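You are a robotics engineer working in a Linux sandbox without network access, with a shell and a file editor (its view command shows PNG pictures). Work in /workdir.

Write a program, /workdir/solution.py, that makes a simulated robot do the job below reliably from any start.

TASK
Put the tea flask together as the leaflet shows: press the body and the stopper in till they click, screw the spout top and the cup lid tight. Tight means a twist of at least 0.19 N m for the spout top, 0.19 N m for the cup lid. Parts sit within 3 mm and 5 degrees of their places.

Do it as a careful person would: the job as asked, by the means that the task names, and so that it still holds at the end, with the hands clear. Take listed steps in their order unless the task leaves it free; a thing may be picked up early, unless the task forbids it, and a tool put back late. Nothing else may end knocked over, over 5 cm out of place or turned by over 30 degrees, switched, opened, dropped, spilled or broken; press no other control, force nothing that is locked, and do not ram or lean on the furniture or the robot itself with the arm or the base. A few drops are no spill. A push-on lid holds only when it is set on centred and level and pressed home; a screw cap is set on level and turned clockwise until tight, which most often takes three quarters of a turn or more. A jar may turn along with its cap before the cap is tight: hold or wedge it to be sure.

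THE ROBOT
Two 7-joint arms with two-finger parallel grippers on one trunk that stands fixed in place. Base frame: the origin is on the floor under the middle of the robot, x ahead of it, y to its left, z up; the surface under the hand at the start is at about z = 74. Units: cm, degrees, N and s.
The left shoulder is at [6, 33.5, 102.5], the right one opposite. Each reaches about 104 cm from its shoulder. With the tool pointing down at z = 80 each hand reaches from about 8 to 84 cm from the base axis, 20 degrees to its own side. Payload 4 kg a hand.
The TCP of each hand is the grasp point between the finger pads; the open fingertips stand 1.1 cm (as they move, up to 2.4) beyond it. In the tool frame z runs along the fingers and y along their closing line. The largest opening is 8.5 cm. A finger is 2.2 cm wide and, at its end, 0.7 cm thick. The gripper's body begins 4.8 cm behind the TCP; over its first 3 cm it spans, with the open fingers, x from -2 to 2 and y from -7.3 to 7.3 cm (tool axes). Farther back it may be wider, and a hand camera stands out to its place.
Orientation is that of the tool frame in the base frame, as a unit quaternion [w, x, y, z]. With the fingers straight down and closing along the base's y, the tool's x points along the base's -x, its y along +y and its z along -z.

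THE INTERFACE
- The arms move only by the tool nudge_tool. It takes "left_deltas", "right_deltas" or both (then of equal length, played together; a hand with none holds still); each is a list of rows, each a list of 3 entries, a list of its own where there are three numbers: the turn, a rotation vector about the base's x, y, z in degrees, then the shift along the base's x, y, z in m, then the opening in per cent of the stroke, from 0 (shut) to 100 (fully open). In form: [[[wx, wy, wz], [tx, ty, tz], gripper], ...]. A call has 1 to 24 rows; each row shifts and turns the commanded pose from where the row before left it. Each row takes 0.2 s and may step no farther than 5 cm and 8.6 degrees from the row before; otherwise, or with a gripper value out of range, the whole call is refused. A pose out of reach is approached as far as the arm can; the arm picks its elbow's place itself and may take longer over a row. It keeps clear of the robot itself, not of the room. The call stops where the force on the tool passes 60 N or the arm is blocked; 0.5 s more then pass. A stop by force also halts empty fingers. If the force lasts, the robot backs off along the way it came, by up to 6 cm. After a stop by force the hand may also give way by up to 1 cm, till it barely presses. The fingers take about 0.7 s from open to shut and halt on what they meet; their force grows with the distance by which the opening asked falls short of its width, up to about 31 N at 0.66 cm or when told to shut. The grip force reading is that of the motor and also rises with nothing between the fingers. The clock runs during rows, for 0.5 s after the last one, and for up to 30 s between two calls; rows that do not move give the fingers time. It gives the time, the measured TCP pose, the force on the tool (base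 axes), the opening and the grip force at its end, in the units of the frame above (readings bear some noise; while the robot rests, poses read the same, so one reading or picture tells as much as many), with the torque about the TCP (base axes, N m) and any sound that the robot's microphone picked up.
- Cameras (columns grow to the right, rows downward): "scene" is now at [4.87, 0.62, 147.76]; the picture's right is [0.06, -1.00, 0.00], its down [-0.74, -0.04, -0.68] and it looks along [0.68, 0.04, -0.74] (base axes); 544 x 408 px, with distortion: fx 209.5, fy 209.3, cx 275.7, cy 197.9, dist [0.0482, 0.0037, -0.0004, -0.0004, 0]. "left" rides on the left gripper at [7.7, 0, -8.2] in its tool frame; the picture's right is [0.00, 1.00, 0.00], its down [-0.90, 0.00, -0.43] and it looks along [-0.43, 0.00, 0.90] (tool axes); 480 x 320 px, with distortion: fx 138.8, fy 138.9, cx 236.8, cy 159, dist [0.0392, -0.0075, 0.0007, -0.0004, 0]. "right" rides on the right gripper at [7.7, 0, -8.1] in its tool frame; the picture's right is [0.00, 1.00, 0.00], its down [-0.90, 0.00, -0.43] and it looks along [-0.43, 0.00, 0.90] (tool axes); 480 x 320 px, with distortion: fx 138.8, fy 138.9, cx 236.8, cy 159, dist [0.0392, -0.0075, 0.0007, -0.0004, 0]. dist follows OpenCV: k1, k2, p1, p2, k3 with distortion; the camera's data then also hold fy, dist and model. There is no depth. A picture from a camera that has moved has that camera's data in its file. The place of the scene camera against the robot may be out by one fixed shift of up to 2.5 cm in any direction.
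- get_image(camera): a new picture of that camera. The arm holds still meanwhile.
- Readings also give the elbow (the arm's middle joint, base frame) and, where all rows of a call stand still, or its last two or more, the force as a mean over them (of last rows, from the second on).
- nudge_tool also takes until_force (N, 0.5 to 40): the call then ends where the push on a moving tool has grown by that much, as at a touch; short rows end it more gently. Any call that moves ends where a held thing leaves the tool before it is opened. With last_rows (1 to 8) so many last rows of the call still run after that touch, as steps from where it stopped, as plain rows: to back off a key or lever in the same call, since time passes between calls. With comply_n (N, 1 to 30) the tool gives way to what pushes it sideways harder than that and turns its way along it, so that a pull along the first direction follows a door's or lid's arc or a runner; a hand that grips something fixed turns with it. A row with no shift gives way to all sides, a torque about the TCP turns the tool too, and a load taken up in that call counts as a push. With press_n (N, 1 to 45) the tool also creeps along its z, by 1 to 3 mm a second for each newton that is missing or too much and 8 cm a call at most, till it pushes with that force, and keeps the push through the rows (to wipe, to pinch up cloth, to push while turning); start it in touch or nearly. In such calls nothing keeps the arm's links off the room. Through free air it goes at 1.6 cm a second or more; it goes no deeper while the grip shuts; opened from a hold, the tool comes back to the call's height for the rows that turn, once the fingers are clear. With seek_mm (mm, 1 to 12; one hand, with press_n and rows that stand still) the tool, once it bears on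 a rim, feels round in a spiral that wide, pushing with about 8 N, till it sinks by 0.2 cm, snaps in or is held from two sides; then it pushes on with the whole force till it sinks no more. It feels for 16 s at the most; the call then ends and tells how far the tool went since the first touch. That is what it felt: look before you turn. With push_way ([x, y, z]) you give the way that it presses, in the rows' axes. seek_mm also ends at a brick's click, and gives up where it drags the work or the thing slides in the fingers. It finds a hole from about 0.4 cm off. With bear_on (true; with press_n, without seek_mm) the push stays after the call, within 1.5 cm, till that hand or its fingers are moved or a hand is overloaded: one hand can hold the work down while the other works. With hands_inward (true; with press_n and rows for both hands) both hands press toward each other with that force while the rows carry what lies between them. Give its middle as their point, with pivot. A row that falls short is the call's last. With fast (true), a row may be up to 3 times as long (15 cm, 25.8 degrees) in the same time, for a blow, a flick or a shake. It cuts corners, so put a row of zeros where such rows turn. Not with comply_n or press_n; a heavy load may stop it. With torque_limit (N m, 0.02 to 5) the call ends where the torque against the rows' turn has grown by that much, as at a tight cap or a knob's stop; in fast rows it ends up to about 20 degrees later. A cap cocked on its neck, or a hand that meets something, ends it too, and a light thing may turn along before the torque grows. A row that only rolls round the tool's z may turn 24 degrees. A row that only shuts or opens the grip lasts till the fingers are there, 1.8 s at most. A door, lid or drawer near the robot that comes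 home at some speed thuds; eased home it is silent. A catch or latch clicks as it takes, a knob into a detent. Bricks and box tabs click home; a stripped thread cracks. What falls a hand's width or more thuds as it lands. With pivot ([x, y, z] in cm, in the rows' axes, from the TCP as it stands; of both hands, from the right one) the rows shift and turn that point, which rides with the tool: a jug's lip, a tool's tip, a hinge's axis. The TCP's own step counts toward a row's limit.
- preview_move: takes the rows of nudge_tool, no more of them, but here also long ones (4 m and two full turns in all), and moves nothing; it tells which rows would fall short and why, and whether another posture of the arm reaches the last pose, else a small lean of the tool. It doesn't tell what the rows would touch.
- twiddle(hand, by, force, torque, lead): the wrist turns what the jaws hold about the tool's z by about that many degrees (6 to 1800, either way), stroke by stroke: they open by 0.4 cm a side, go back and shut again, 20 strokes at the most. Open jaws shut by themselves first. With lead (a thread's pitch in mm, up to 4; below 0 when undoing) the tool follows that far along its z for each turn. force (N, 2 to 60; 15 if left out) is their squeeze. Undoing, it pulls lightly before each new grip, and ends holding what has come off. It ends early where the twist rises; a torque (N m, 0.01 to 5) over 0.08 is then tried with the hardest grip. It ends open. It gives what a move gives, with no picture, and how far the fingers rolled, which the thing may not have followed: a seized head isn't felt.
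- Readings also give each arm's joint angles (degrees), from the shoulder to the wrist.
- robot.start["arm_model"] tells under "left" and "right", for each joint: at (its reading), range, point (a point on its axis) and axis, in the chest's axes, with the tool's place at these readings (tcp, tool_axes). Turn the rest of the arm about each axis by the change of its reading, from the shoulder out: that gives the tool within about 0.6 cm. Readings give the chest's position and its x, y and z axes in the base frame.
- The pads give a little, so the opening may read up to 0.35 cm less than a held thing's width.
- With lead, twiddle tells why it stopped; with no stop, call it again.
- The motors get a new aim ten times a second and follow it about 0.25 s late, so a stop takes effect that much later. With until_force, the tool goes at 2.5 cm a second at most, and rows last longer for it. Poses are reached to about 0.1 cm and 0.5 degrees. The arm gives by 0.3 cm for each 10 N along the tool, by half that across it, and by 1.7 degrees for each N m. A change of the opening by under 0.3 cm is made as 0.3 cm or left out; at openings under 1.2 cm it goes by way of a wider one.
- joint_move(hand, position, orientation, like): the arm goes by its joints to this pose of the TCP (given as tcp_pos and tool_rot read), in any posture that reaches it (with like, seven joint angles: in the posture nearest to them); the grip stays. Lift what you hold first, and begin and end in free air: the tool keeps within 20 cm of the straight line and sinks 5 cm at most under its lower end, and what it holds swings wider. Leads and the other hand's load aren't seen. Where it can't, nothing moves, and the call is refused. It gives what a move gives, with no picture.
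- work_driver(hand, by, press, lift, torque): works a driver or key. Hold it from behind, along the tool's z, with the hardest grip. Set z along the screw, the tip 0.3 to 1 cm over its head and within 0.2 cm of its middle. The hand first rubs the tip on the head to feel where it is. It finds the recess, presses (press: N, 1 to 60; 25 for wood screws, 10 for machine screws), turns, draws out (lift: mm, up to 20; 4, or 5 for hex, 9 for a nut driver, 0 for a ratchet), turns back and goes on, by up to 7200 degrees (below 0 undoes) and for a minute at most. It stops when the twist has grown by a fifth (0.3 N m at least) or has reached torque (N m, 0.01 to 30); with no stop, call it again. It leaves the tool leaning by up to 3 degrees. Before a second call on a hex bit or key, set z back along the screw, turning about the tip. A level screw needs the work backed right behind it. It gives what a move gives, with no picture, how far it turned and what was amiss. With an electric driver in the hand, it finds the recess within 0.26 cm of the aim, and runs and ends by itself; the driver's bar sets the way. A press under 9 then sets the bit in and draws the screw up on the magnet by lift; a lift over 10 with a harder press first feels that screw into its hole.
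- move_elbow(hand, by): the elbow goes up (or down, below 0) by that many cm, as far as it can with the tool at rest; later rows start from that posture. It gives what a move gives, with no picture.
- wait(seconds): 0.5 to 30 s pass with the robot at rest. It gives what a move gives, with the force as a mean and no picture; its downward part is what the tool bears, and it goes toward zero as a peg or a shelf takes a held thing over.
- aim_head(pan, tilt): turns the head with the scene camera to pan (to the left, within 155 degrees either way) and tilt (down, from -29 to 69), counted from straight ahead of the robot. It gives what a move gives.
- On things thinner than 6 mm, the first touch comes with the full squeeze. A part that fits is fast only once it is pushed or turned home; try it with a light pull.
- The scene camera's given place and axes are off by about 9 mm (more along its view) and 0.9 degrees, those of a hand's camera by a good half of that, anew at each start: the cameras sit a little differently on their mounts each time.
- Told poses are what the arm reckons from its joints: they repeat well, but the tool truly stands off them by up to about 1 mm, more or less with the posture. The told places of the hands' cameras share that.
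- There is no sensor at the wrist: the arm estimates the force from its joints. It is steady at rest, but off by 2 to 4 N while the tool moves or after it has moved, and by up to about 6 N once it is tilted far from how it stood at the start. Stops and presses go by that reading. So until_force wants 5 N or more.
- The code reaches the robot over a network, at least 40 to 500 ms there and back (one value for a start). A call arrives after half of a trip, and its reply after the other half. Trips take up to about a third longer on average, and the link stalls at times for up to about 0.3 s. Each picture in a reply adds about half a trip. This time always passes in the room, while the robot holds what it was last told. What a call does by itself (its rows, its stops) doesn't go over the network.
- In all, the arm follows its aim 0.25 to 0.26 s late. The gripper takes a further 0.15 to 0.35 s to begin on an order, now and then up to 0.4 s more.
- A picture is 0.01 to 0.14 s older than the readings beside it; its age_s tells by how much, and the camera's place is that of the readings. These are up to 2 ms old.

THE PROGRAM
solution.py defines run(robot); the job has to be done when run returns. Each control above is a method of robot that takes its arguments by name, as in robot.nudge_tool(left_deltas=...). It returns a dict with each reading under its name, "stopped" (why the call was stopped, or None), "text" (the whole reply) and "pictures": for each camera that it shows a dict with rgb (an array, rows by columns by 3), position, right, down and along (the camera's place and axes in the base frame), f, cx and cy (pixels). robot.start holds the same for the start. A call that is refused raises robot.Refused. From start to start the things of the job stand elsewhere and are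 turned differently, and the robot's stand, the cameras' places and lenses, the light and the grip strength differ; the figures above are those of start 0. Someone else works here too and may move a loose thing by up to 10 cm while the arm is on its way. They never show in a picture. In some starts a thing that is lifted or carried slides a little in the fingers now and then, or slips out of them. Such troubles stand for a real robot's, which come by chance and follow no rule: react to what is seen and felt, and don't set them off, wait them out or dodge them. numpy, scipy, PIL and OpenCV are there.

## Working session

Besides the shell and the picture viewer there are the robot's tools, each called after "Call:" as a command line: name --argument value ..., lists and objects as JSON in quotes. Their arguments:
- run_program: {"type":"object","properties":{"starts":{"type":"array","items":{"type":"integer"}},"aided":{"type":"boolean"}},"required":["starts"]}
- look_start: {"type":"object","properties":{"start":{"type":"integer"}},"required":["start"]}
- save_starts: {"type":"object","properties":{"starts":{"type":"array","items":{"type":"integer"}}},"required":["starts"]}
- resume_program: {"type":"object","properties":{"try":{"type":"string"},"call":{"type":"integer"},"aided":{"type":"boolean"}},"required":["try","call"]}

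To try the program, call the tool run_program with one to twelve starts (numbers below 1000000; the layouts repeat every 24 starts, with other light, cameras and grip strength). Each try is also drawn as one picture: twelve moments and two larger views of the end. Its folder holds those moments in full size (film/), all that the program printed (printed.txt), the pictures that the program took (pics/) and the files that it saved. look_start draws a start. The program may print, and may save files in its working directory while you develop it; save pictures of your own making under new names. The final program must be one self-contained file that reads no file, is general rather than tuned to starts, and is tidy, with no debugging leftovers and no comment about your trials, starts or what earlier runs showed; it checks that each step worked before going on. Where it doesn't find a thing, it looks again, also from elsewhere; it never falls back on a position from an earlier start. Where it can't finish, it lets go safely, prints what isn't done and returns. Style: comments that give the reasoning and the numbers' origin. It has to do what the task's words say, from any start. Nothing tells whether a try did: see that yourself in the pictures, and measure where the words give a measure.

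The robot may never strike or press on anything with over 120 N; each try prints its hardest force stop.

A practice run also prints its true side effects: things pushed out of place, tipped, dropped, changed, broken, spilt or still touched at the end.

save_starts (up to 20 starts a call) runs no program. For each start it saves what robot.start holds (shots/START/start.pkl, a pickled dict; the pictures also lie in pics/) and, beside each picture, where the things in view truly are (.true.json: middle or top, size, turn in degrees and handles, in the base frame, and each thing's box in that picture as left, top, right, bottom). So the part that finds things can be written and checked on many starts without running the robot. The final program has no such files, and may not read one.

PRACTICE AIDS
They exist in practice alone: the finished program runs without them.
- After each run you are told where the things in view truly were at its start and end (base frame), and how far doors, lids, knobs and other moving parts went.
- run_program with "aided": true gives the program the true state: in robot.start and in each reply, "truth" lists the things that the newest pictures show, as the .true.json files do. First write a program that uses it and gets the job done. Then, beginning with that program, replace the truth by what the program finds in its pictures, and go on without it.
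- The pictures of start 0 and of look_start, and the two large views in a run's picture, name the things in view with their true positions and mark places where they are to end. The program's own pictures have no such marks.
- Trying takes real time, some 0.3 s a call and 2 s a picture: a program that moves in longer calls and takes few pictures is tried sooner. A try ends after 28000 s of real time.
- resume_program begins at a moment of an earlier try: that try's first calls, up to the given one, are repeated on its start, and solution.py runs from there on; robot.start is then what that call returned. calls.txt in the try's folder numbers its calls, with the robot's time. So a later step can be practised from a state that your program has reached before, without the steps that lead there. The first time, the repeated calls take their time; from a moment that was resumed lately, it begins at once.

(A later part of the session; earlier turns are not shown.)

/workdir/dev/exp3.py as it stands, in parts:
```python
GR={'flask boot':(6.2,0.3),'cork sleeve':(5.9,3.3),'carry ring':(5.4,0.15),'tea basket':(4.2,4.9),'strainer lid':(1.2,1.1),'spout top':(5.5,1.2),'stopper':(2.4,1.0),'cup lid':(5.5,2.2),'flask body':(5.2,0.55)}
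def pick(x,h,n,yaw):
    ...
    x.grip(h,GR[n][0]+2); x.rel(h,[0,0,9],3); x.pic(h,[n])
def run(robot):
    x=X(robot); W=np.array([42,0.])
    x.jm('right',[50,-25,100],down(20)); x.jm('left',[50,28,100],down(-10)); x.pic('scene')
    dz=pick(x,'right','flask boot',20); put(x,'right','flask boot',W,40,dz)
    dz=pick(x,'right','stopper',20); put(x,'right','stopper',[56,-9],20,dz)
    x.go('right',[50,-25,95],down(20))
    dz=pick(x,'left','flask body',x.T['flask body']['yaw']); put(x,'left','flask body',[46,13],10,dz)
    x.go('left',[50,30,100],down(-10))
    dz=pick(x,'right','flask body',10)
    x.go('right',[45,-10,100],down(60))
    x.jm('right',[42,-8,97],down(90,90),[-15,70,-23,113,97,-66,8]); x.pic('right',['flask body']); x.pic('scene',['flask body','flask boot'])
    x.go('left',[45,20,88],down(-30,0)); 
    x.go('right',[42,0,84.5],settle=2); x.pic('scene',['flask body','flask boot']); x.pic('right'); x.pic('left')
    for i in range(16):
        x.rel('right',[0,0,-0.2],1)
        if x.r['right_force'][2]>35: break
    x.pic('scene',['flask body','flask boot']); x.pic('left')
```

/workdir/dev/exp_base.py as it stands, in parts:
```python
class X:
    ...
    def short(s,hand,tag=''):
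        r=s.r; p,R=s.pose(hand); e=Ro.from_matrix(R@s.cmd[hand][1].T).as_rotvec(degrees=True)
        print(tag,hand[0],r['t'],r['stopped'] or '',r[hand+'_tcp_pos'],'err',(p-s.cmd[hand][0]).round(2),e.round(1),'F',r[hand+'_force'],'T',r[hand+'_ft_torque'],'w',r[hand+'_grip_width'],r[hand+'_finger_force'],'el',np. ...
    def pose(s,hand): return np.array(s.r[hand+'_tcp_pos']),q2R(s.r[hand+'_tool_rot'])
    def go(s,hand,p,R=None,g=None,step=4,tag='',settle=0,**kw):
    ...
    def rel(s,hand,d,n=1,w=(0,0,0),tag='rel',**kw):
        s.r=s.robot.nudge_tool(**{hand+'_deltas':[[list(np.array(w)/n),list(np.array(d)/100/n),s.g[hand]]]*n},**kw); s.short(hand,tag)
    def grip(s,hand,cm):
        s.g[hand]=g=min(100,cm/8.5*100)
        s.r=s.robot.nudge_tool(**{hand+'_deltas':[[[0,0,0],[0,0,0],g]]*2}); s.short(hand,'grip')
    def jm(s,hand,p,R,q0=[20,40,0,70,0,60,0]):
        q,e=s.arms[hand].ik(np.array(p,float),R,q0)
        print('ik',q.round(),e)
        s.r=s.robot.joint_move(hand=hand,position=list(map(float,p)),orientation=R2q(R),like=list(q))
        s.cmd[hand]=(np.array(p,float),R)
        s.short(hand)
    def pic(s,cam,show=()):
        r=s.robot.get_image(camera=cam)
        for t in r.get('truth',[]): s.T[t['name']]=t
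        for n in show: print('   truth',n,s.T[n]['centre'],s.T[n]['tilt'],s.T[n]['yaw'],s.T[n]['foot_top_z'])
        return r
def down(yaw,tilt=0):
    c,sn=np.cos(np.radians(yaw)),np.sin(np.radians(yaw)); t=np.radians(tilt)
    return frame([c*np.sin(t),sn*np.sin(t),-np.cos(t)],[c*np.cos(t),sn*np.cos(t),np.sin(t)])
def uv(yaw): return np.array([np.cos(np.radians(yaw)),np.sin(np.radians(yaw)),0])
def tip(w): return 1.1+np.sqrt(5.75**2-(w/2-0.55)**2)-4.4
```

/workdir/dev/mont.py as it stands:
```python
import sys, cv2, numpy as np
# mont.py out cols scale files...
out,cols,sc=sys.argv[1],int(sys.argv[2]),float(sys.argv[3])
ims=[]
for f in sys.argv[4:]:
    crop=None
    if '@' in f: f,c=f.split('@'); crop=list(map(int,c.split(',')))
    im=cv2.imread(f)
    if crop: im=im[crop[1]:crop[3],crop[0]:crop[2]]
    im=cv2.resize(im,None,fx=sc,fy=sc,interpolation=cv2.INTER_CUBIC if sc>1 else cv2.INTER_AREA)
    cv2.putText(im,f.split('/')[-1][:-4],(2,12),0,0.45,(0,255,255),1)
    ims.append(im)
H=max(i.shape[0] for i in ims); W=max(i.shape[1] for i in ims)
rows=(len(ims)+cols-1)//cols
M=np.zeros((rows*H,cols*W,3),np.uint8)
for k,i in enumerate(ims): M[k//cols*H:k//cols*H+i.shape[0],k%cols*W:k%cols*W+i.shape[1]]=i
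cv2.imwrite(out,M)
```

```bash
cd /workdir; tail -3 runs/010_start7/calls.txt; python3 - <<'E'
s=open('dev/exp3.py').read()
s=s[:s.index('def run(robot)')]
s+='''
def lower(x,n,W,dz,z0,z1,st=0.2,fmax=8):
    x.go('left',[x.r['left_tcp_pos'][0],x.r['left_tcp_pos'][1],max(z0+dz+1.5,90)])
    x.go('left',[W[0],W[1],max(z0+dz+1.5,90)],down(0)); x.go('left',[W[0],W[1],z0+dz],settle=3); x.pic('right',[n,'flask body']); x.pic('left')
    f0=x.r['left_force'][2]
    for i in range(int((z0-z1)/st)):
        x.rel('left',[0,0,-st],1,tag='bottom %.2f'%(x.r['left_tcp_pos'][2]-dz))
        if x.r['left_force'][2]-f0>fmax: break
    x.pic('right',[n,'flask body']); x.pic('left')
def away(x,n):
    x.grip('left',GR[n][0]+1.5); x.rel('left',[0,0,9],4); x.pic('right',[n,'flask body','flask boot']); x.pic('left')
def run(robot):
    x=X(robot); W=np.array([41.85,0.05])
    x.cmd['left']=x.pose('left')
    x.pic('scene')
    x.rel('right',[0,0,1.2],2); x.grip('right',8.5); x.go('right',[42,-8,82.4],down(90,90)); x.pic('right',['flask body'])
    n='cork sleeve'; dz=pick(x,'left',n,0); lower(x,n,W,dz,85.5,79.5,0.5); away(x,n)
    x.go('right',[41.85,-0.7,82.3],settle=2); x.grip('right',0); x.pic('right',['flask body'])
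    n='carry ring'; dz=pick(x,'left',n,x.T[n]['yaw']-180); lower(x,n,W,dz,87.2,83,0.3); away(x,n)
    n='tea basket'; dz=pick(x,'left',n,0); lower(x,n,W,dz,87.2,80,0.4); away(x,n)
    n='strainer lid'; dz=pick(x,'left',n,0); lower(x,n,W,dz,88,85,0.2); away(x,n)
    n='spout top'; dz=pick(x,'left',n,0); lower(x,n,W,dz,89.5,84,0.3)
'''
open('dev/exp4.py','w').write(s)
E
cat dev/kin.py dev/exp_base.py dev/exp4.py > solution.py
```

```text
89 116.1 s nudge_tool
90 116.2 s get_image
91 116.3 s get_image
```

Call:
resume_program --try "010_start7" --call 91 --aided true

```text
start 7: the program ran to its end; ended at 267 s after 180 calls; force stops 0; side effects: fl body is still touched; fl top is still touched; picture: runs/011_start7/film.png
truly, at the start (base frame, cm): flask boot middle [72.6, -19.4, 74.8], turned 106.0 degrees; cork sleeve middle [75.3, 31.8, 76.4], turned 22.0 degrees; carry ring middle [67.3, 19.3, 74.4], turned 112.0 degrees; tea basket middle [66.5, 9.1, 77.0], turned -74.0 degrees; strainer lid middle [55.8, 18.4, 75.0], turned 69.0 degrees; flask body middle [59.4, 33.7, 76.6], turned -83.0 degrees; spout top middle [55.9, 1.6, 76.8], turned -166.0 degrees; stopper middle [69.6, -11.9, 75.0], turned 131.0 degrees; cup lid middle [66.1, -4.5, 76.4], turned 133.0 degrees
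truly, at the end (base frame, cm): flask boot middle [41.7, 0.0, 74.8], turned 123.0 degrees; cork sleeve middle [41.7, -0.1, 78.0], turned 16.0 degrees; carry ring middle [40.2, -0.1, 84.6], turned 179.0 degrees; flask body middle [41.7, -0.1, 80.6], turned -102.0 degrees; spout top middle [41.7, -0.1, 88.7], turned -167.0 degrees; stopper middle [55.9, -8.9, 75.0], turned 129.0 degrees; cup lid middle [66.1, -4.5, 76.4], turned 133.0 degrees
0.    0.08] [0. 0. 0.] F [-1.9, -0.7, -1.6] T [0.26, -0.36, -0.14] w 5.4 38.8 el [ 21.  18. 139.] 
   truth spout top [41.7, 0.0, 92.4] 0 -167.0 [89.5, 95.2]
   truth flask body [41.7, 0.0, 80.6] 0 -102.0 [74.4, 86.8]
bottom 89.58 l 257.3  [41.91, 0.03, 92.44] err [ 0.06 -0.02 -0.27] [0. 0. 0.] F [-1.6, -0.7, -1.1] T [0.27, -0.34, -0.06] w 5.4 39.6 el [ 21.  18. 139.] 
bottom 89.23 l 258.0  [41.89, 0.04, 92.15] err [ 0.04 -0.01 -0.56] [0. 0. 0.] F [-1.5, -0.5, -1.1] T [0.33, -0.27, -0.05] w 5.4 38.9 el [ 21.  17. 139.] 
bottom 88.94 l 258.8  [41.88, 0.02, 91.87] err [ 0.03 -0.03 -0.84] [0. 0. 0.] F [-1.5, -0.3, -0.6] T [0.26, -0.26, -0.05] w 5.4 38.9 el [ 21.  17. 139.] 
bottom 88.66 l 259.6  [41.88, 0.03, 91.51] err [ 0.03 -0.02 -1.2 ] [0. 0. 0.] F [-1.8, -0.3, -0.9] T [0.18, -0.26, -0.09] w 5.4 39.1 el [ 21.  17. 138.] 
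bottom 88.30 l 260.3  [41.88, 0.04, 91.32] err [ 0.03 -0.01 -1.39] [0. 0. 0.] F [-2.0, -1.1, -0.8] T [0.33, -0.35, -0.11] w 5.4 39.2 el [ 21.  17. 138.] 
bottom 88.11 l 261.1  [41.87, 0.05, 90.96] err [ 0.02  0.   -1.75] [0. 0. 0.] F [-1.9, -0.9, -0.6] T [0.27, -0.35, -0.11] w 5.4 39.2 el [ 21.  17. 138.] 
bottom 87.75 l 261.9  [41.87, 0.05, 90.66] err [ 0.02  0.   -2.05] [0. 0. 0.] F [-1.6, -0.5, -0.9] T [0.18, -0.34, -0.08] w 5.4 39.2 el [ 21.  17. 138.] 
bottom 87.45 l 262.6  [41.9, 0.03, 90.31] err [ 0.05 -0.02 -2.4 ] [0. 0. 0.] F [-1.6, -0.8, -0.8] T [0.26, -0.31, -0.06] w 5.4 39.8 el [ 21.  17. 138.] 
bottom 87.10 l 263.4  [41.89, 0.04, 90.06] err [ 0.04 -0.01 -2.65] [0. 0. 0.] F [-2.1, -0.3, -0.2] T [0.17, -0.32, -0.09] w 5.4 39.4 el [ 21.  17. 138.] 
bottom 86.85 l 264.2  [41.83, 0.05, 89.69] err [-0.02  0.   -3.02] [0. 0. 0.] F [-2.1, -0.4, -0.5] T [0.18, -0.26, -0.14] w 5.4 39.3 el [ 22.  17. 138.] 
bottom 86.48 l 264.9  [41.86, 0.08, 89.49] err [ 0.01  0.03 -3.22] [0. 0. 0.] F [-2.0, -0.6, -0.7] T [0.11, -0.27, -0.11] w 5.4 39.5 el [ 22.  17. 138.] 
bottom 86.28 l 265.7  [41.8, 0.05, 89.16] err [-0.05  0.   -3.55] [-0.1  0.   0. ] F [-3.2, 0.5, -1.0] T [-0.23, -0.34, -0.11] w 5.4 39.4 el [ 22.  16. 138.] 
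bottom 85.95 l 266.5  [41.83, 0.03, 89.14] err [-0.02 -0.02 -3.57] [0. 0. 0.] F [-3.9, 1.6, 5.2] T [0.05, -0.23, -0.09] w 5.4 39.4 el [ 22.  16. 138.] 
bottom 85.93 l 267.2  [41.84, 0.01, 89.14] err [-0.01 -0.04 -3.57] [-0.1  0.   0. ] F [-3.2, 0.3, 7.6] T [0.25, -0.13, -0.2] w 5.4 38.7 el [ 22.  16. 138.] 
   truth spout top [41.7, -0.1, 88.7] 0 -167.0 [85.8, 91.5]
   truth flask body [41.7, -0.1, 80.6] 0 -102.0 [74.4, 86.8]
```

```bash
cd /workdir; python3 - <<'E'
import re
L=open('runs/011_start7/printed.txt').read().split('\n')
for i,l in enumerate(L):
    if l.startswith('bottom'):
        if L[i+1].startswith('bottom') and i+2<len(L) and L[i+2].startswith('bottom') and 'heard' not in l: 
            m=re.search(r'bottom (\S+).*F \[([^\]]*)\]',l); print(m.group(1),m.group(2).split(', ')[2],end='; '); continue
    if l.startswith((' l',' r')) and "['" not in l: continue
    print(re.sub(r'err \[[^\]]*\] \[[^\]]*\]| T \[[^\]]*\]| el \[[^\]]*\]','',l)[:220])
E
A=($(ls runs/011_start7/pics/*right.png | tail -15)); python3 dev/mont.py tmp/a.png 5 1.3 $(for f in ${A[@]}; do echo $f@110,0,370,260; done)
```

```text
rel r 117.4  [41.96, 0.04, 82.44]  F [-2.5, 3.4, 1.7] w 5.07 39.2 
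grip r 119.0  [41.96, 0.03, 82.44]  F [-2.5, 2.9, 2.5] w 8.48 0.0 
   truth flask body [41.8, 0.0, 80.6] 0 -102.0 [74.4, 86.8]
== pick cork sleeve
   truth cork sleeve [75.3, 31.8, 76.4] 0 22.0 [74.0, 78.8]
grip l 128.4  [75.35, 31.77, 79.24]  F [-1.5, 0.0, 0.0] w 5.91 39.8 
   truth cork sleeve [75.3, 31.7, 76.4] 0 22.0 [74.0, 78.8]
   truth cork sleeve [41.8, 0.0, 87.9] 0 17.0 [85.5, 90.4]
   truth flask body [41.8, 0.0, 80.6] 0 -102.0 [74.4, 86.8]
85.49 0.3; 85.04 -0.4; 84.53 0.0; 84.05 0.0; 83.52 0.4; 83.06 0.7; 82.53 0.2; 82.04 0.2; 81.54 0.2; 81.05 -0.3; bottom 80.47 l 145.4  [41.89, 0.06, 85.25]  F [-2.0, -0.6, -1.1] w 5.91 38.2 
bottom 80.02 l 146.2  [41.85, 0.09, 84.77]  F [-1.1, -0.5, -1.5] w 5.91 38.6 
   truth cork sleeve [41.8, 0.0, 82.0] 0 17.0 [79.6, 84.4]
   truth flask body [41.8, 0.0, 80.6] 0 -102.0 [74.4, 86.8]
grip l 147.7  [41.85, 0.08, 84.78]  F [-1.1, -0.6, -1.2] w 7.39 0.0 
rel l 149.1  [41.84, 0.08, 93.8]  F [-1.5, -0.6, -1.9] w 7.39 0.0 
   truth cork sleeve [41.8, 0.0, 78.0] 0 15.0 [75.6, 80.4]
   truth flask body [41.8, 0.0, 80.6] 0 -102.0 [74.4, 86.8]
   truth flask boot [41.8, 0.0, 74.8] 0 123.0 [74.0, 75.6]
grip r 153.9  [41.77, -0.69, 82.33]  F [-1.5, 0.6, 3.2] w 5.07 39.1 
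   truth flask body [41.7, 0.0, 80.6] 1 -102.0 [74.4, 86.9]
== pick carry ring
   truth carry ring [67.3, 19.3, 74.4] 0 112.0 [74.0, 74.8]
grip l 163.5  [67.86, 17.87, 76.21]  F [-1.8, -0.6, -0.7] w 5.4 39.7 
   truth carry ring [67.3, 19.3, 74.4] 0 112.0 [74.0, 74.8]
   truth carry ring [40.3, 0.0, 87.6] 1 179.0 [87.2, 88.0]
   truth flask body [41.6, 0.0, 80.6] 1 -102.0 [74.4, 86.9]
87.22 -0.2; 86.88 4.3; 86.85 6.5; 86.66 2.0; 86.00 2.2; 85.68 5.5; 85.61 4.2; 85.32 4.5; 85.01 4.2; 84.68 4.3; bottom 84.40 l 178.9  [41.81, 0.0, 86.41]  F [-5.0, 2.0, 6.8] w 5.4 39.7 
bottom 84.23 l 179.6  [41.83, -0.02, 86.4]  F [-6.1, 2.8, 11.8] w 5.4 39.5 
   truth carry ring [40.3, -0.1, 84.6] 0 179.0 [84.2, 85.0]
   truth flask body [41.8, -0.1, 80.6] 0 -102.0 [74.4, 86.8]
grip l 182.3  [41.78, 0.0, 86.43]  F [-1.8, 0.3, -0.1] w 6.97 0.1 
rel l 183.7  [41.86, 0.08, 94.79]  F [-2.0, 0.6, -1.4] w 6.97 0.0 
   truth carry ring [40.2, 0.0, 84.6] 0 179.0 [84.2, 85.1]
   truth flask body [41.7, 0.0, 80.6] 0 -102.0 [74.4, 86.8]
   truth flask boot [41.7, 0.0, 74.8] 0 123.0 [74.0, 75.6]
== pick tea basket
   truth tea basket [66.5, 9.1, 77.0] 0 -74.0 [74.0, 80.1]
grip l 191.4  [66.5, 9.08, 81.16]  F [-1.5, 0.5, -0.4] w 4.2 39.4 
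   truth tea basket [66.5, 9.0, 77.1] 0 -75.0 [74.0, 80.1]
   truth tea basket [41.9, 0.0, 90.8] 1 -78.0 [87.7, 93.8]
   truth flask body [41.7, 0.0, 80.6] 0 -102.0 [74.4, 86.8]
87.20 -0.1; 86.82 -0.4; 86.41 0.6; 86.06 -1.3; 85.56 0.3; 85.30 -0.5; 84.86 -0.5; 84.44 -0.1; 84.00 -0.3; 83.65 0.4; 83.26 -1.5; 82.79 -0.1; 82.45 0.1; bottom 82.02 l 210.9  [41.82, 0.06, 88.9]  F [-2.6, 0.3, 1.9] w 4.17 38.1 
bottom 81.76 l 211.6  [41.86, 0.04, 88.89]  F [-4.8, 1.5, 9.0] w 4.17 37.6 
   truth tea basket [41.8, 0.0, 85.3] 0 -78.0 [82.2, 88.3]
   truth flask body [41.7, 0.0, 80.6] 0 -102.0 [74.4, 86.8]
grip l 214.0  [41.8, 0.05, 88.91]  F [-0.5, 0.2, -0.9] w 5.71 0.0 
rel l 215.4  [41.85, 0.08, 97.37]  F [-0.5, -1.3, -1.8] w 5.71 0.0 
   truth tea basket [41.7, 0.0, 84.7] 0 -79.0 [81.6, 87.7]
   truth flask body [41.7, 0.0, 80.6] 0 -102.0 [74.4, 86.8]
   truth flask boot [41.7, 0.0, 74.8] 0 123.0 [74.0, 75.6]
== pick strainer lid
   truth strainer lid [55.8, 18.4, 75.0] 0 69.0 [74.0, 76.1]
grip l 223.5  [55.81, 18.39, 77.53]  F [-2.4, -0.6, -0.3] w 1.15 40.2 
   truth strainer lid [55.8, 18.3, 75.1] 0 69.0 [74.0, 76.1]
   truth strainer lid [41.9, -0.1, 89.1] 0 69.0 [88.0, 90.2]
   truth flask body [41.7, 0.0, 80.6] 0 -102.0 [74.4, 86.8]
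88.00 -1.0; 87.75 0.0; 87.63 2.2; 87.54 -0.6; 87.17 1.6; bottom 87.08 l 236.7  [41.84, -0.01, 90.61]  F [-1.7, -0.2, 5.6] w 1.15 40.0 
bottom 87.06 l 237.5  [41.85, -0.03, 90.61]  F [-2.4, 0.5, 9.1] w 1.15 40.4 
   truth strainer lid [41.9, -0.1, 88.1] 0 70.0 [87.1, 89.2]
   truth flask body [41.7, 0.0, 80.6] 0 -102.0 [74.4, 86.8]
grip l 239.5  [41.84, -0.02, 90.63]  F [-0.9, -1.4, -0.6] w 2.72 0.1 
rel l 240.8  [41.83, 0.06, 99.1]  F [-1.2, -0.9, -0.4] w 2.72 0.0 
   truth strainer lid [41.8, -0.1, 88.2] 0 70.0 [87.1, 89.2]
   truth flask body [41.7, 0.0, 80.6] 0 -102.0 [74.4, 86.8]
   truth flask boot [41.7, 0.0, 74.8] 0 123.0 [74.0, 75.6]
== pick spout top
   truth spout top [55.9, 1.6, 76.8] 0 -166.0 [74.0, 79.6]
grip l 249.7  [55.97, 1.61, 77.25]  F [-1.8, -0.3, 1.7] w 5.4 39.4 
   truth spout top [55.9, 1.5, 76.8] 0 -167.0 [74.0, 79.6]
   truth spout top [41.7, 0.0, 92.4] 0 -167.0 [89.5, 95.2]
   truth flask body [41.7, 0.0, 80.6] 0 -102.0 [74.4, 86.8]
89.58 -1.1; 89.23 -1.1; 88.94 -0.6; 88.66 -0.9; 88.30 -0.8; 88.11 -0.6; 87.75 -0.9; 87.45 -0.8; 87.10 -0.2; 86.85 -0.5; 86.48 -0.7; 86.28 -1.0; bottom 85.95 l 266.5  [41.83, 0.03, 89.14]  F [-3.9, 1.6, 5.2] w 5.4 39.4 
bottom 85.93 l 267.2  [41.84, 0.01, 89.14]  F [-3.2, 0.3, 7.6] w 5.4 38.7 
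   truth spout top [41.7, -0.1, 88.7] 0 -167.0 [85.8, 91.5]
   truth flask body [41.7, -0.1, 80.6] 0 -102.0 [74.4, 86.8]
```

View /workdir/tmp/a.png

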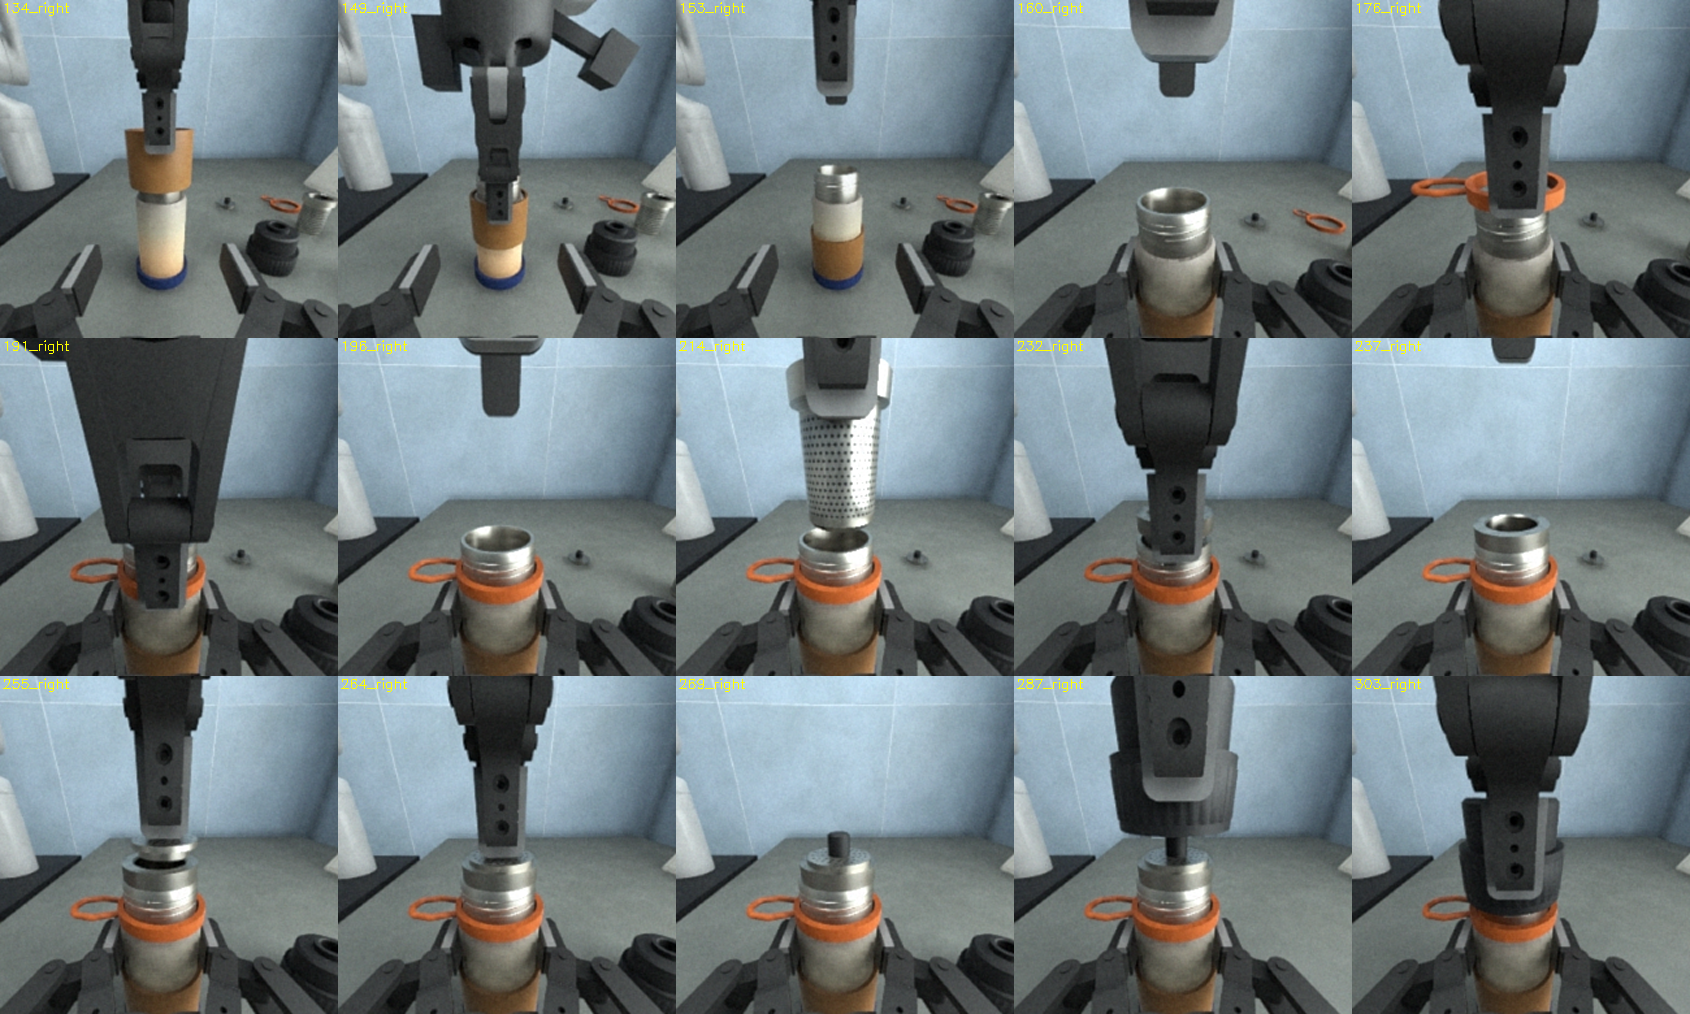

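```bash
cd /workdir; tail -2 runs/011_start7/calls.txt; python3 - <<'E'
s=open('dev/exp4.py').read()
s=s[:s.index('def run(robot)')]
s+='''
def screw(x,n):
    for k in range(4):
        x.r=x.robot.twiddle(hand='left',by=540,force=25,torque=0.35,lead=3); x.short('left','twiddle'); print(x.r['left_joint angles'],x.r['right_ft_torque'],x.r['right_force'])
        x.pic('right',[n,'flask body'])
        if 'twist' in x.r['text'] or x.r['stopped']: break
def run(robot):
    x=X(robot); W=np.array([41.8,-0.05])
    x.pic('scene')
    x.rel('left',[0,0,0.2],1)
    n='spout top'; screw(x,n); away(x,n)
    n='stopper'; dz=pick(x,'left',n,0); lower(x,n,W,dz,92,87,0.2,30); away(x,n)
    n='cup lid'; dz=pick(x,'left',n,0); lower(x,n,W,dz,93,86,0.3); x.rel('left',[0,0,0.2],1); screw(x,n); away(x,n)
    x.grip('right',8.5); x.rel('right',[0,-8,0],3); x.pic('right',[n,'spout top','flask body'])
'''
open('dev/exp5.py','w').write(s)
E
cat dev/kin.py dev/exp_base.py dev/exp5.py > solution.py
cat > dev/brief.py <<'E'
import re,sys
L=open(sys.argv[1]).read().split('\n')
for i,l in enumerate(L):
    if l.startswith('bottom'):
        if L[i+1].startswith('bottom') and i+2<len(L) and L[i+2].startswith('bottom') and 'heard' not in l: 
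            m=re.search(r'bottom (\S+).*F \[([^\]]*)\]',l); print(m.group(1),m.group(2).split(', ')[2],end='; '); continue
    if l.startswith((' l',' r')) and "['" not in l: continue
    print(re.sub(r'err \[[^\]]*\] \[[^\]]*\]| el \[[^\]]*\]','',l)[:600])
E
```

```text
270 267.3 s get_image
271 267.4 s get_image
```

Call:
resume_program --try "011_start7" --call 271 --aided true

```text
start 7: the program ran to its end; ended at 465 s after 96 calls; force stops 0; side effects: none; picture: runs/012_start7/film.png
truly, at the start (base frame, cm): flask boot middle [72.6, -19.4, 74.8], turned 106.0 degrees; cork sleeve middle [75.3, 31.8, 76.4], turned 22.0 degrees; carry ring middle [67.3, 19.3, 74.4], turned 112.0 degrees; tea basket middle [66.5, 9.1, 77.0], turned -74.0 degrees; strainer lid middle [55.8, 18.4, 75.0], turned 69.0 degrees; flask body middle [59.4, 33.7, 76.6], turned -83.0 degrees; spout top middle [55.9, 1.6, 76.8], turned -166.0 degrees; stopper middle [69.6, -11.9, 75.0], turned 131.0 degrees; cup lid middle [66.1, -4.5, 76.4], turned 133.0 degrees
truly, at the end (base frame, cm): flask boot middle [41.6, 0.1, 74.8], turned 123.0 degrees; cork sleeve middle [41.6, 0.1, 78.0], turned 16.0 degrees; carry ring middle [40.2, 0.3, 84.6], turned 172.0 degrees; flask body middle [41.6, 0.1, 80.6], turned -102.0 degrees; spout top middle [41.6, 0.1, 87.9], turned -166.0 degrees; cup lid middle [41.6, 0.1, 90.3], turned 133.0 degrees
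0.39, -0.06, 0.05] w 5.49 38.9 el [ 22.  19. 139.] 
bottom 88.73 l 391.8  [41.76, 0.01, 92.93] err [-0.04  0.06 -4.28] [ 0.3  0.1 -0.1] F [-2.5, 2.0, 4.1] T [0.41, 0.02, 0.04] w 5.49 39.4 el [ 22.  19. 139.] 
bottom 88.72 l 392.6  [41.75, -0.0, 92.92] err [-0.05  0.05 -4.29] [ 0.2  0.1 -0.1] F [-2.6, 3.1, 9.3] T [0.47, 0.07, 0.04] w 5.49 39.8 el [ 22.  19. 139.] 
   truth cup lid [41.7, -0.1, 91.1] 0 132.0 [88.6, 93.5]
   truth flask body [41.7, 0.0, 80.6] 0 -102.0 [74.4, 86.8]
rel l 393.5  [41.75, -0.01, 92.92] err [-0.05  0.04 -4.29] [ 0.2  0.  -0.1] F [-2.3, 2.9, 7.8] T [0.45, 0.04, 0.04] w 5.49 39.4 el [ 22.  19. 139.] 
twiddle l 430.8  [41.63, 0.13, 92.56] err [-0.17  0.18 -4.65] [   0.4   -0.4 -179.8] F [-1.2, -1.0, -1.1] T [0.2, -0.38, -0.04] w 6.89 0.0 el [ 31.  27. 136.] ['fingers rolled: 540.0', 'strokes: 4']
[15.4, 37.7, -45.5, 88.4, 28.7, 65.7, 113.0] [-0.51, -0.18, -0.33] [-2.7, 3.5, 3.5]
   truth cup lid [41.6, 0.1, 90.5] 0 -47.0 [88.1, 92.9]
   truth flask body [41.7, 0.1, 80.6] 0 -102.0 [74.4, 86.8]
twiddle l 458.8 the twist at the wrist rose to the torque asked for [41.7, 0.09, 92.45] err [-0.1   0.14 -4.76] [  -0.8   -0.4 -122.3] F [-1.1, 0.1, -1.2] T [0.15, -0.4, -0.1] w 6.83 0.0 el [ 28.  25. 138.] ['fingers rolled: 166.0', 'strokes: 3', 'stopped: the twist at the wrist rose to the torque asked for']
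[22.6, 34.0, -31.2, 88.6, 18.2, 62.5, 64.4] [-0.51, 0.03, -0.34] [-3.5, 2.2, 3.4]
   truth cup lid [41.6, 0.1, 90.3] 0 133.0 [87.9, 92.7]
   truth flask body [41.6, 0.1, 80.6] 0 -102.0 [74.4, 86.8]
grip l 460.3  [41.69, 0.09, 92.46] err [-0.11  0.14 -4.75] [  -0.8   -0.4 -122.3] F [-1.1, 0.0, -1.2] T [0.16, -0.41, -0.1] w 7.11 0.1 el [ 28.  25. 138.] 
rel l 461.9  [41.62, 0.12, 101.41] err [-0.18  0.17  4.2 ] [  -0.8   -0.4 -122.3] F [-0.1, 0.8, -1.2] T [0.04, -0.05, -0.2] w 7.11 0.0 el [ 25.  26. 139.] 
   truth cup lid [41.6, 0.1, 90.3] 0 133.0 [87.9, 92.7]
   truth flask body [41.6, 0.1, 80.6] 0 -102.0 [74.4, 86.8]
   truth flask boot [41.6, 0.1, 74.8] 0 123.0 [74.0, 75.6]
grip r 463.6  [41.76, -0.66, 82.3] err [-0.09  0.12  0.  ] [-0.2 -0.1  0.1] F [-3.2, 2.1, 3.1] T [-0.47, 0.0, -0.34] w 8.51 0.0 el [ 44. -49. 108.] 
rel r 464.8  [41.8, -8.71, 82.28] err [-0.05 -7.93 -0.02] [-0.2 -0.1 -0.1] F [-2.4, 1.9, 3.9] T [-0.58, 0.01, -0.13] w 8.51 0.0 el [ 42. -54. 110.] 
   truth cup lid [41.6, 0.1, 90.3] 0 133.0 [87.9, 92.7]
   truth spout top [41.6, 0.1, 87.9] 0 -166.0 [85.1, 90.7]
   truth flask body [41.6, 0.1, 80.6] 0 -102.0 [74.4, 86.8]
```

```bash
cd /workdir; python3 dev/brief.py runs/012_start7/printed.txt | head -48; A=($(ls runs/012_start7/pics/*right.png | tail -12)); python3 dev/mont.py tmp/a.png 6 1.1 $(for f in ${A[@]}; do echo $f@110,0,370,260; done)
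```

```text
rel l 262.6  [41.81, 0.07, 89.04]  F [-3.5, 3.5, 6.3] T [0.13, -0.13, -0.12] w 5.43 39.7 
twiddle l 299.2  [41.61, 0.14, 88.6]  F [-1.8, -0.5, -0.6] T [0.25, -0.25, -0.09] w 6.8 0.1 ['fingers rolled: 540.0', 'strokes: 4']
[16.5, 40.5, -43.7, 91.9, 31.6, 60.3, 110.2] [-0.49, -0.15, -0.16] [-2.1, 1.3, 3.5]
   truth spout top [41.6, 0.1, 88.1] 0 14.0 [85.3, 90.9]
   truth flask body [41.7, 0.1, 80.6] 0 -102.0 [74.4, 86.8]
twiddle l 326.5 the twist at the wrist rose to the torque asked for [41.6, 0.11, 88.44]  F [0.3, -0.8, -1.2] T [0.28, -0.01, 0.01] w 6.75 0.0 ['fingers rolled: 166.0', 'strokes: 3', 'stopped: the twist at the wrist rose to the torque asked for']
[24.7, 36.4, -28.9, 92.3, 20.7, 56.4, 60.3] [-0.7, -0.03, -0.39] [-3.7, 1.5, 3.8]
   truth spout top [41.6, 0.1, 87.9] 0 -166.0 [85.1, 90.7]
   truth flask body [41.7, 0.1, 80.6] 0 -102.0 [74.4, 86.8]
grip l 328.1  [41.59, 0.11, 88.44]  F [0.3, -0.8, -1.1] T [0.28, 0.0, 0.01] w 7.08 0.0 
rel l 329.4  [41.6, 0.14, 97.52]  F [-1.6, 1.2, -2.0] T [0.04, -0.29, -0.1] w 7.08 0.0 
   truth spout top [41.6, 0.1, 87.9] 0 -166.0 [85.1, 90.7]
   truth flask body [41.6, 0.1, 80.6] 0 -102.0 [74.4, 86.8]
   truth flask boot [41.7, 0.1, 74.8] 0 123.0 [74.0, 75.6]
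== pick stopper
   truth stopper [55.9, -8.9, 75.0] 0 129.0 [74.0, 76.0]
grip l 338.5  [55.95, -8.92, 77.42]  F [-1.4, -0.1, -0.2] T [0.1, -0.18, -0.24] w 2.35 40.2 
   truth stopper [55.9, -9.0, 75.0] 0 129.0 [74.0, 76.0]
   truth stopper [41.8, -0.1, 92.9] 0 129.0 [91.9, 93.9]
   truth flask body [41.7, 0.1, 80.6] 0 -102.0 [74.4, 86.8]
91.93 -1.0; 91.75 -0.8; 91.61 -0.5; 91.38 -0.5; 91.17 -0.6; 90.94 -0.1; 90.72 1.9; 90.68 5.7; 90.68 9.1; 90.67 12.8; 90.64 16.0; 90.64 19.4; 90.63 22.7; 90.63 26.3; bottom 90.64 l 357.4  [41.89, -0.17, 94.04]  F [-4.6, 2.9, 29.2] T [0.07, -0.27, -0.07] w 2.35 39.6 
bottom 90.63 l 358.3  [41.91, -0.18, 94.02]  F [-5.3, 3.7, 32.8] T [0.07, -0.27, -0.09] w 2.35 40.5 
   truth stopper [41.9, -0.3, 91.6] 2 129.0 [90.6, 92.6]
   truth flask body [41.7, 0.0, 80.6] 0 -102.0 [74.4, 86.8]
grip l 360.7  [41.89, -0.15, 94.06]  F [-1.7, -0.1, -0.2] T [0.09, -0.41, -0.1] w 3.92 0.0 
rel l 362.1  [41.73, -0.04, 101.25]  F [-0.8, -0.2, -0.5] T [0.21, -0.23, -0.26] w 3.92 0.0 
   truth stopper [41.6, 0.2, 91.4] 27 130.0 [89.9, 92.8]
   truth flask body [41.6, 0.1, 80.6] 0 -102.0 [74.4, 86.8]
   truth flask boot [41.7, 0.1, 74.8] 0 123.0 [74.0, 75.6]
== pick cup lid
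   truth cup lid [66.1, -4.5, 76.4] 0 133.0 [74.0, 78.8]
grip l 369.8  [66.13, -4.48, 78.26]  F [-1.5, -1.1, -0.5] T [0.3, -0.21, -0.04] w 5.49 39.5 
   truth cup lid [66.1, -4.5, 76.4] 0 133.0 [74.0, 78.8]
 l 372.8  [65.91, -4.41, 92.43]  F [-1.6, -0.3, -1.2] T [0.22, -0.28, -0.18] w 5.49 39.1 ['left hand out of reach, approached as far as the arm can: row 3 (row 3: joint 4 at its end (1 is at the shoulder); short by 3.2 cm and 0.0 degrees)']
   truth cup lid [41.8, -0.1, 95.3] 0 132.0 [92.9, 97.7]
   truth flask body [41.7, 0.1, 80.6] 0 -102.0 [74.4, 86.8]
92.95 -0.6; 92.62 -0.7; 92.39 -0.6; 92.04 -1.0; 91.75 -0.6; 91.45 -1.4; 91.11 -1.1; 90.86 -1.0; 90.51 -0.5; 90.25 -0.7; 90.01 3.4; 89.91 6.6; 89.78 0.0; 89.04 -0.4; bottom 88.73 l 391.8  [41.76, 0.01, 92.93]  F [-2.5, 2.0, 4.1] T [0.41, 0.02, 0.04] w 5.49 39.4 
bottom 88.72 l 392.6  [41.75, -0.0, 92.92]  F [-2.6, 3.1, 9.3] T [0.47, 0.07, 0.04] w 5.49 39.8 
   truth cup lid [41.7, -0.1, 91.1] 0 132.0 [88.6, 93.5]
   truth flask body [41.7, 0.0, 80.6] 0 -102.0 [74.4, 86.8]
rel l 393.5  [41.75, -0.01, 92.92]  F [-2.3, 2.9, 7.8] T [0.45, 0.04, 0.04] w 5.49 39.4 
twiddle l 430.8  [41.63, 0.13, 92.56]  F [-1.2, -1.0, -1.1] T [0.2, -0.38, -0.04] w 6.89 0.0 ['fingers rolled: 540.0', 'strokes: 4']
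[15.4, 37.7, -45.5, 88.4, 28.7, 65.7, 113.0] [-0.51, -0.18, -0.33] [-2.7, 3.5, 3.5]
   truth cup lid [41.6, 0.1, 90.5] 0 -47.0 [88.1, 92.9]
   truth flask body [41.7, 0.1, 80.6] 0 -102.0 [74.4, 86.8]
twiddle l 458.8 the twist at the wrist rose to the torque asked for [41.7, 0.09, 92.45]  F [-1.1, 0.1, -1.2] T [0.15, -0.4, -0.1] w 6.83 0.0 ['fingers rolled: 166.0', 'strokes: 3', 'stopped: the twist at the wrist rose to the torque asked for']
[22.6, 34.0, -31.2, 88.6, 18.2, 62.5, 64.4] [-0.51, 0.03, -0.34] [-3.5, 2.2, 3.4]
   truth cup lid [41.6, 0.1, 90.3] 0 133.0 [87.9, 92.7]
```

View /workdir/tmp/a.png

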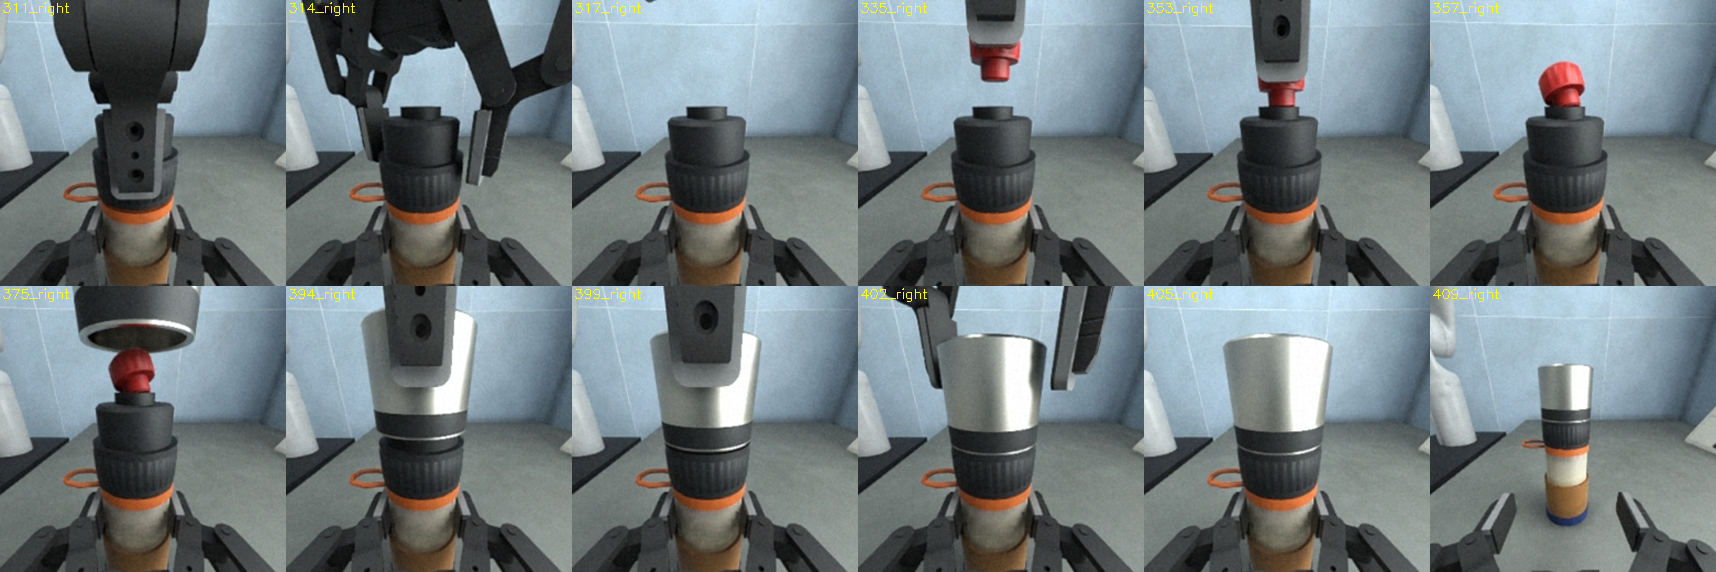

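```bash
cd /workdir; cat > dev/exp6.py <<'E'
import json
GR={'flask boot':(6.2,0.3),'cork sleeve':(5.9,2.8),'carry ring':(5.4,0.15),'tea basket':(4.2,5.25),'strainer lid':(1.2,1.1),'spout top':(5.5,1.2),'stopper':(2.4,1.0),'cup lid':(5.5,2.2),'flask body':(5.2,0.55)}
def run(robot):
    x=X(robot); x.short=lambda h,t='': (print('  !',t,x.r['t'],x.r['stopped'],[l for l in x.r['text'].split('\n') if 'heard' in l or 'reach' in l or 'leant' in l]) if x.r['stopped'] or 'heard' in x.r['text'] or 'reach' in x.r['text'] else None)
    log=[]; N=[0]
    def pic(c,tag):
        r=x.pic(c); log.append(dict(cam=c,tag=tag,truth=r['truth'],**{k:r[k] for k in r if k.startswith(('left_','right_'))}))
    x.jm('right',[42,-38,105],down(10)); x.jm('left',[42,36,105],down(-10))
    x.r=robot.aim_head(pan=0,tilt=52); pic('scene','survey'); pic('left','survey'); pic('right','survey')
    T0={k:v['centre'] for k,v in x.T.items()}
    for n,(w,zt) in GR.items():
        if n not in x.T: continue
        def where():
            c=np.array(x.T[n]['centre'])
            if n=='carry ring': c=c-1.55*uv(x.T[n]['yaw'])
            return c
        c=where(); D={h:c[:2]-[6,s*33.5] for h,s in (('left',1),('right',-1))}
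        h=min(D,key=lambda h:np.linalg.norm(D[h]))
        if np.linalg.norm(D[h])>69: continue
        az=np.degrees(np.arctan2(D[h][1],D[h][0])); yaw=az
        if n in('carry ring','flask body'): yaw=az+(x.T[n]['yaw']-az+90)%180-90
        x.go(h,[c[0],c[1],90],down(yaw),g=min(100,(w+2)/8.5*100)); pic(h,n+' high'); c=where()
        x.go(h,[c[0],c[1],83.5],down(yaw)); pic(h,n+' low'); c=where()
        if np.linalg.norm(np.array(x.T[n]['centre'])-T0[n])>1: print('MOVED',n,T0[n],x.T[n]['centre'],x.r['t'])
        z=74+zt+tip(w)
        x.go(h,[c[0],c[1],z],settle=1); x.grip(h,0); 
        out=[]
        def inhand(tag):
            pic(h,n+' '+tag); p,R=x.pose(h); o=R.T@(where()-p)
            out.append((o,x.T[n]['tilt'],x.r[h+'_grip_width'],x.r['t']))
        inhand('gripped')
        x.go(h,[c[0],c[1],z+8]); inhand('lifted')
        b=np.array([6,33.5 if h=='left' else -33.5]); q=b+D[h]*(1-18/np.linalg.norm(D[h]))
        x.go(h,[q[0],q[1],z+16]); x.go(h,[c[0],c[1],z+8]); inhand('carried')
        x.go(h,[c[0],c[1],z+0.1],step=2); x.grip(h,w+2); x.go(h,[c[0],c[1],88]); pic(h,n+' left')
        print(h,n,out[0][0].round(1),out[0][2],' | '.join(f'{(o[0]-out[0][0]).round(1)} tilt {o[1]} w {o[2]} t {o[3]}' for o in out[1:]),'end tilt',x.T[n]['tilt'],flush=True)
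        x.go(h,[42,36 if h=='left' else -38,98],down(-10 if h=='left' else 10))
    json.dump(log,open('log.json','w'))
E
cat dev/kin.py dev/exp_base.py dev/exp6.py > solution.py
```

```text
(no output)
```

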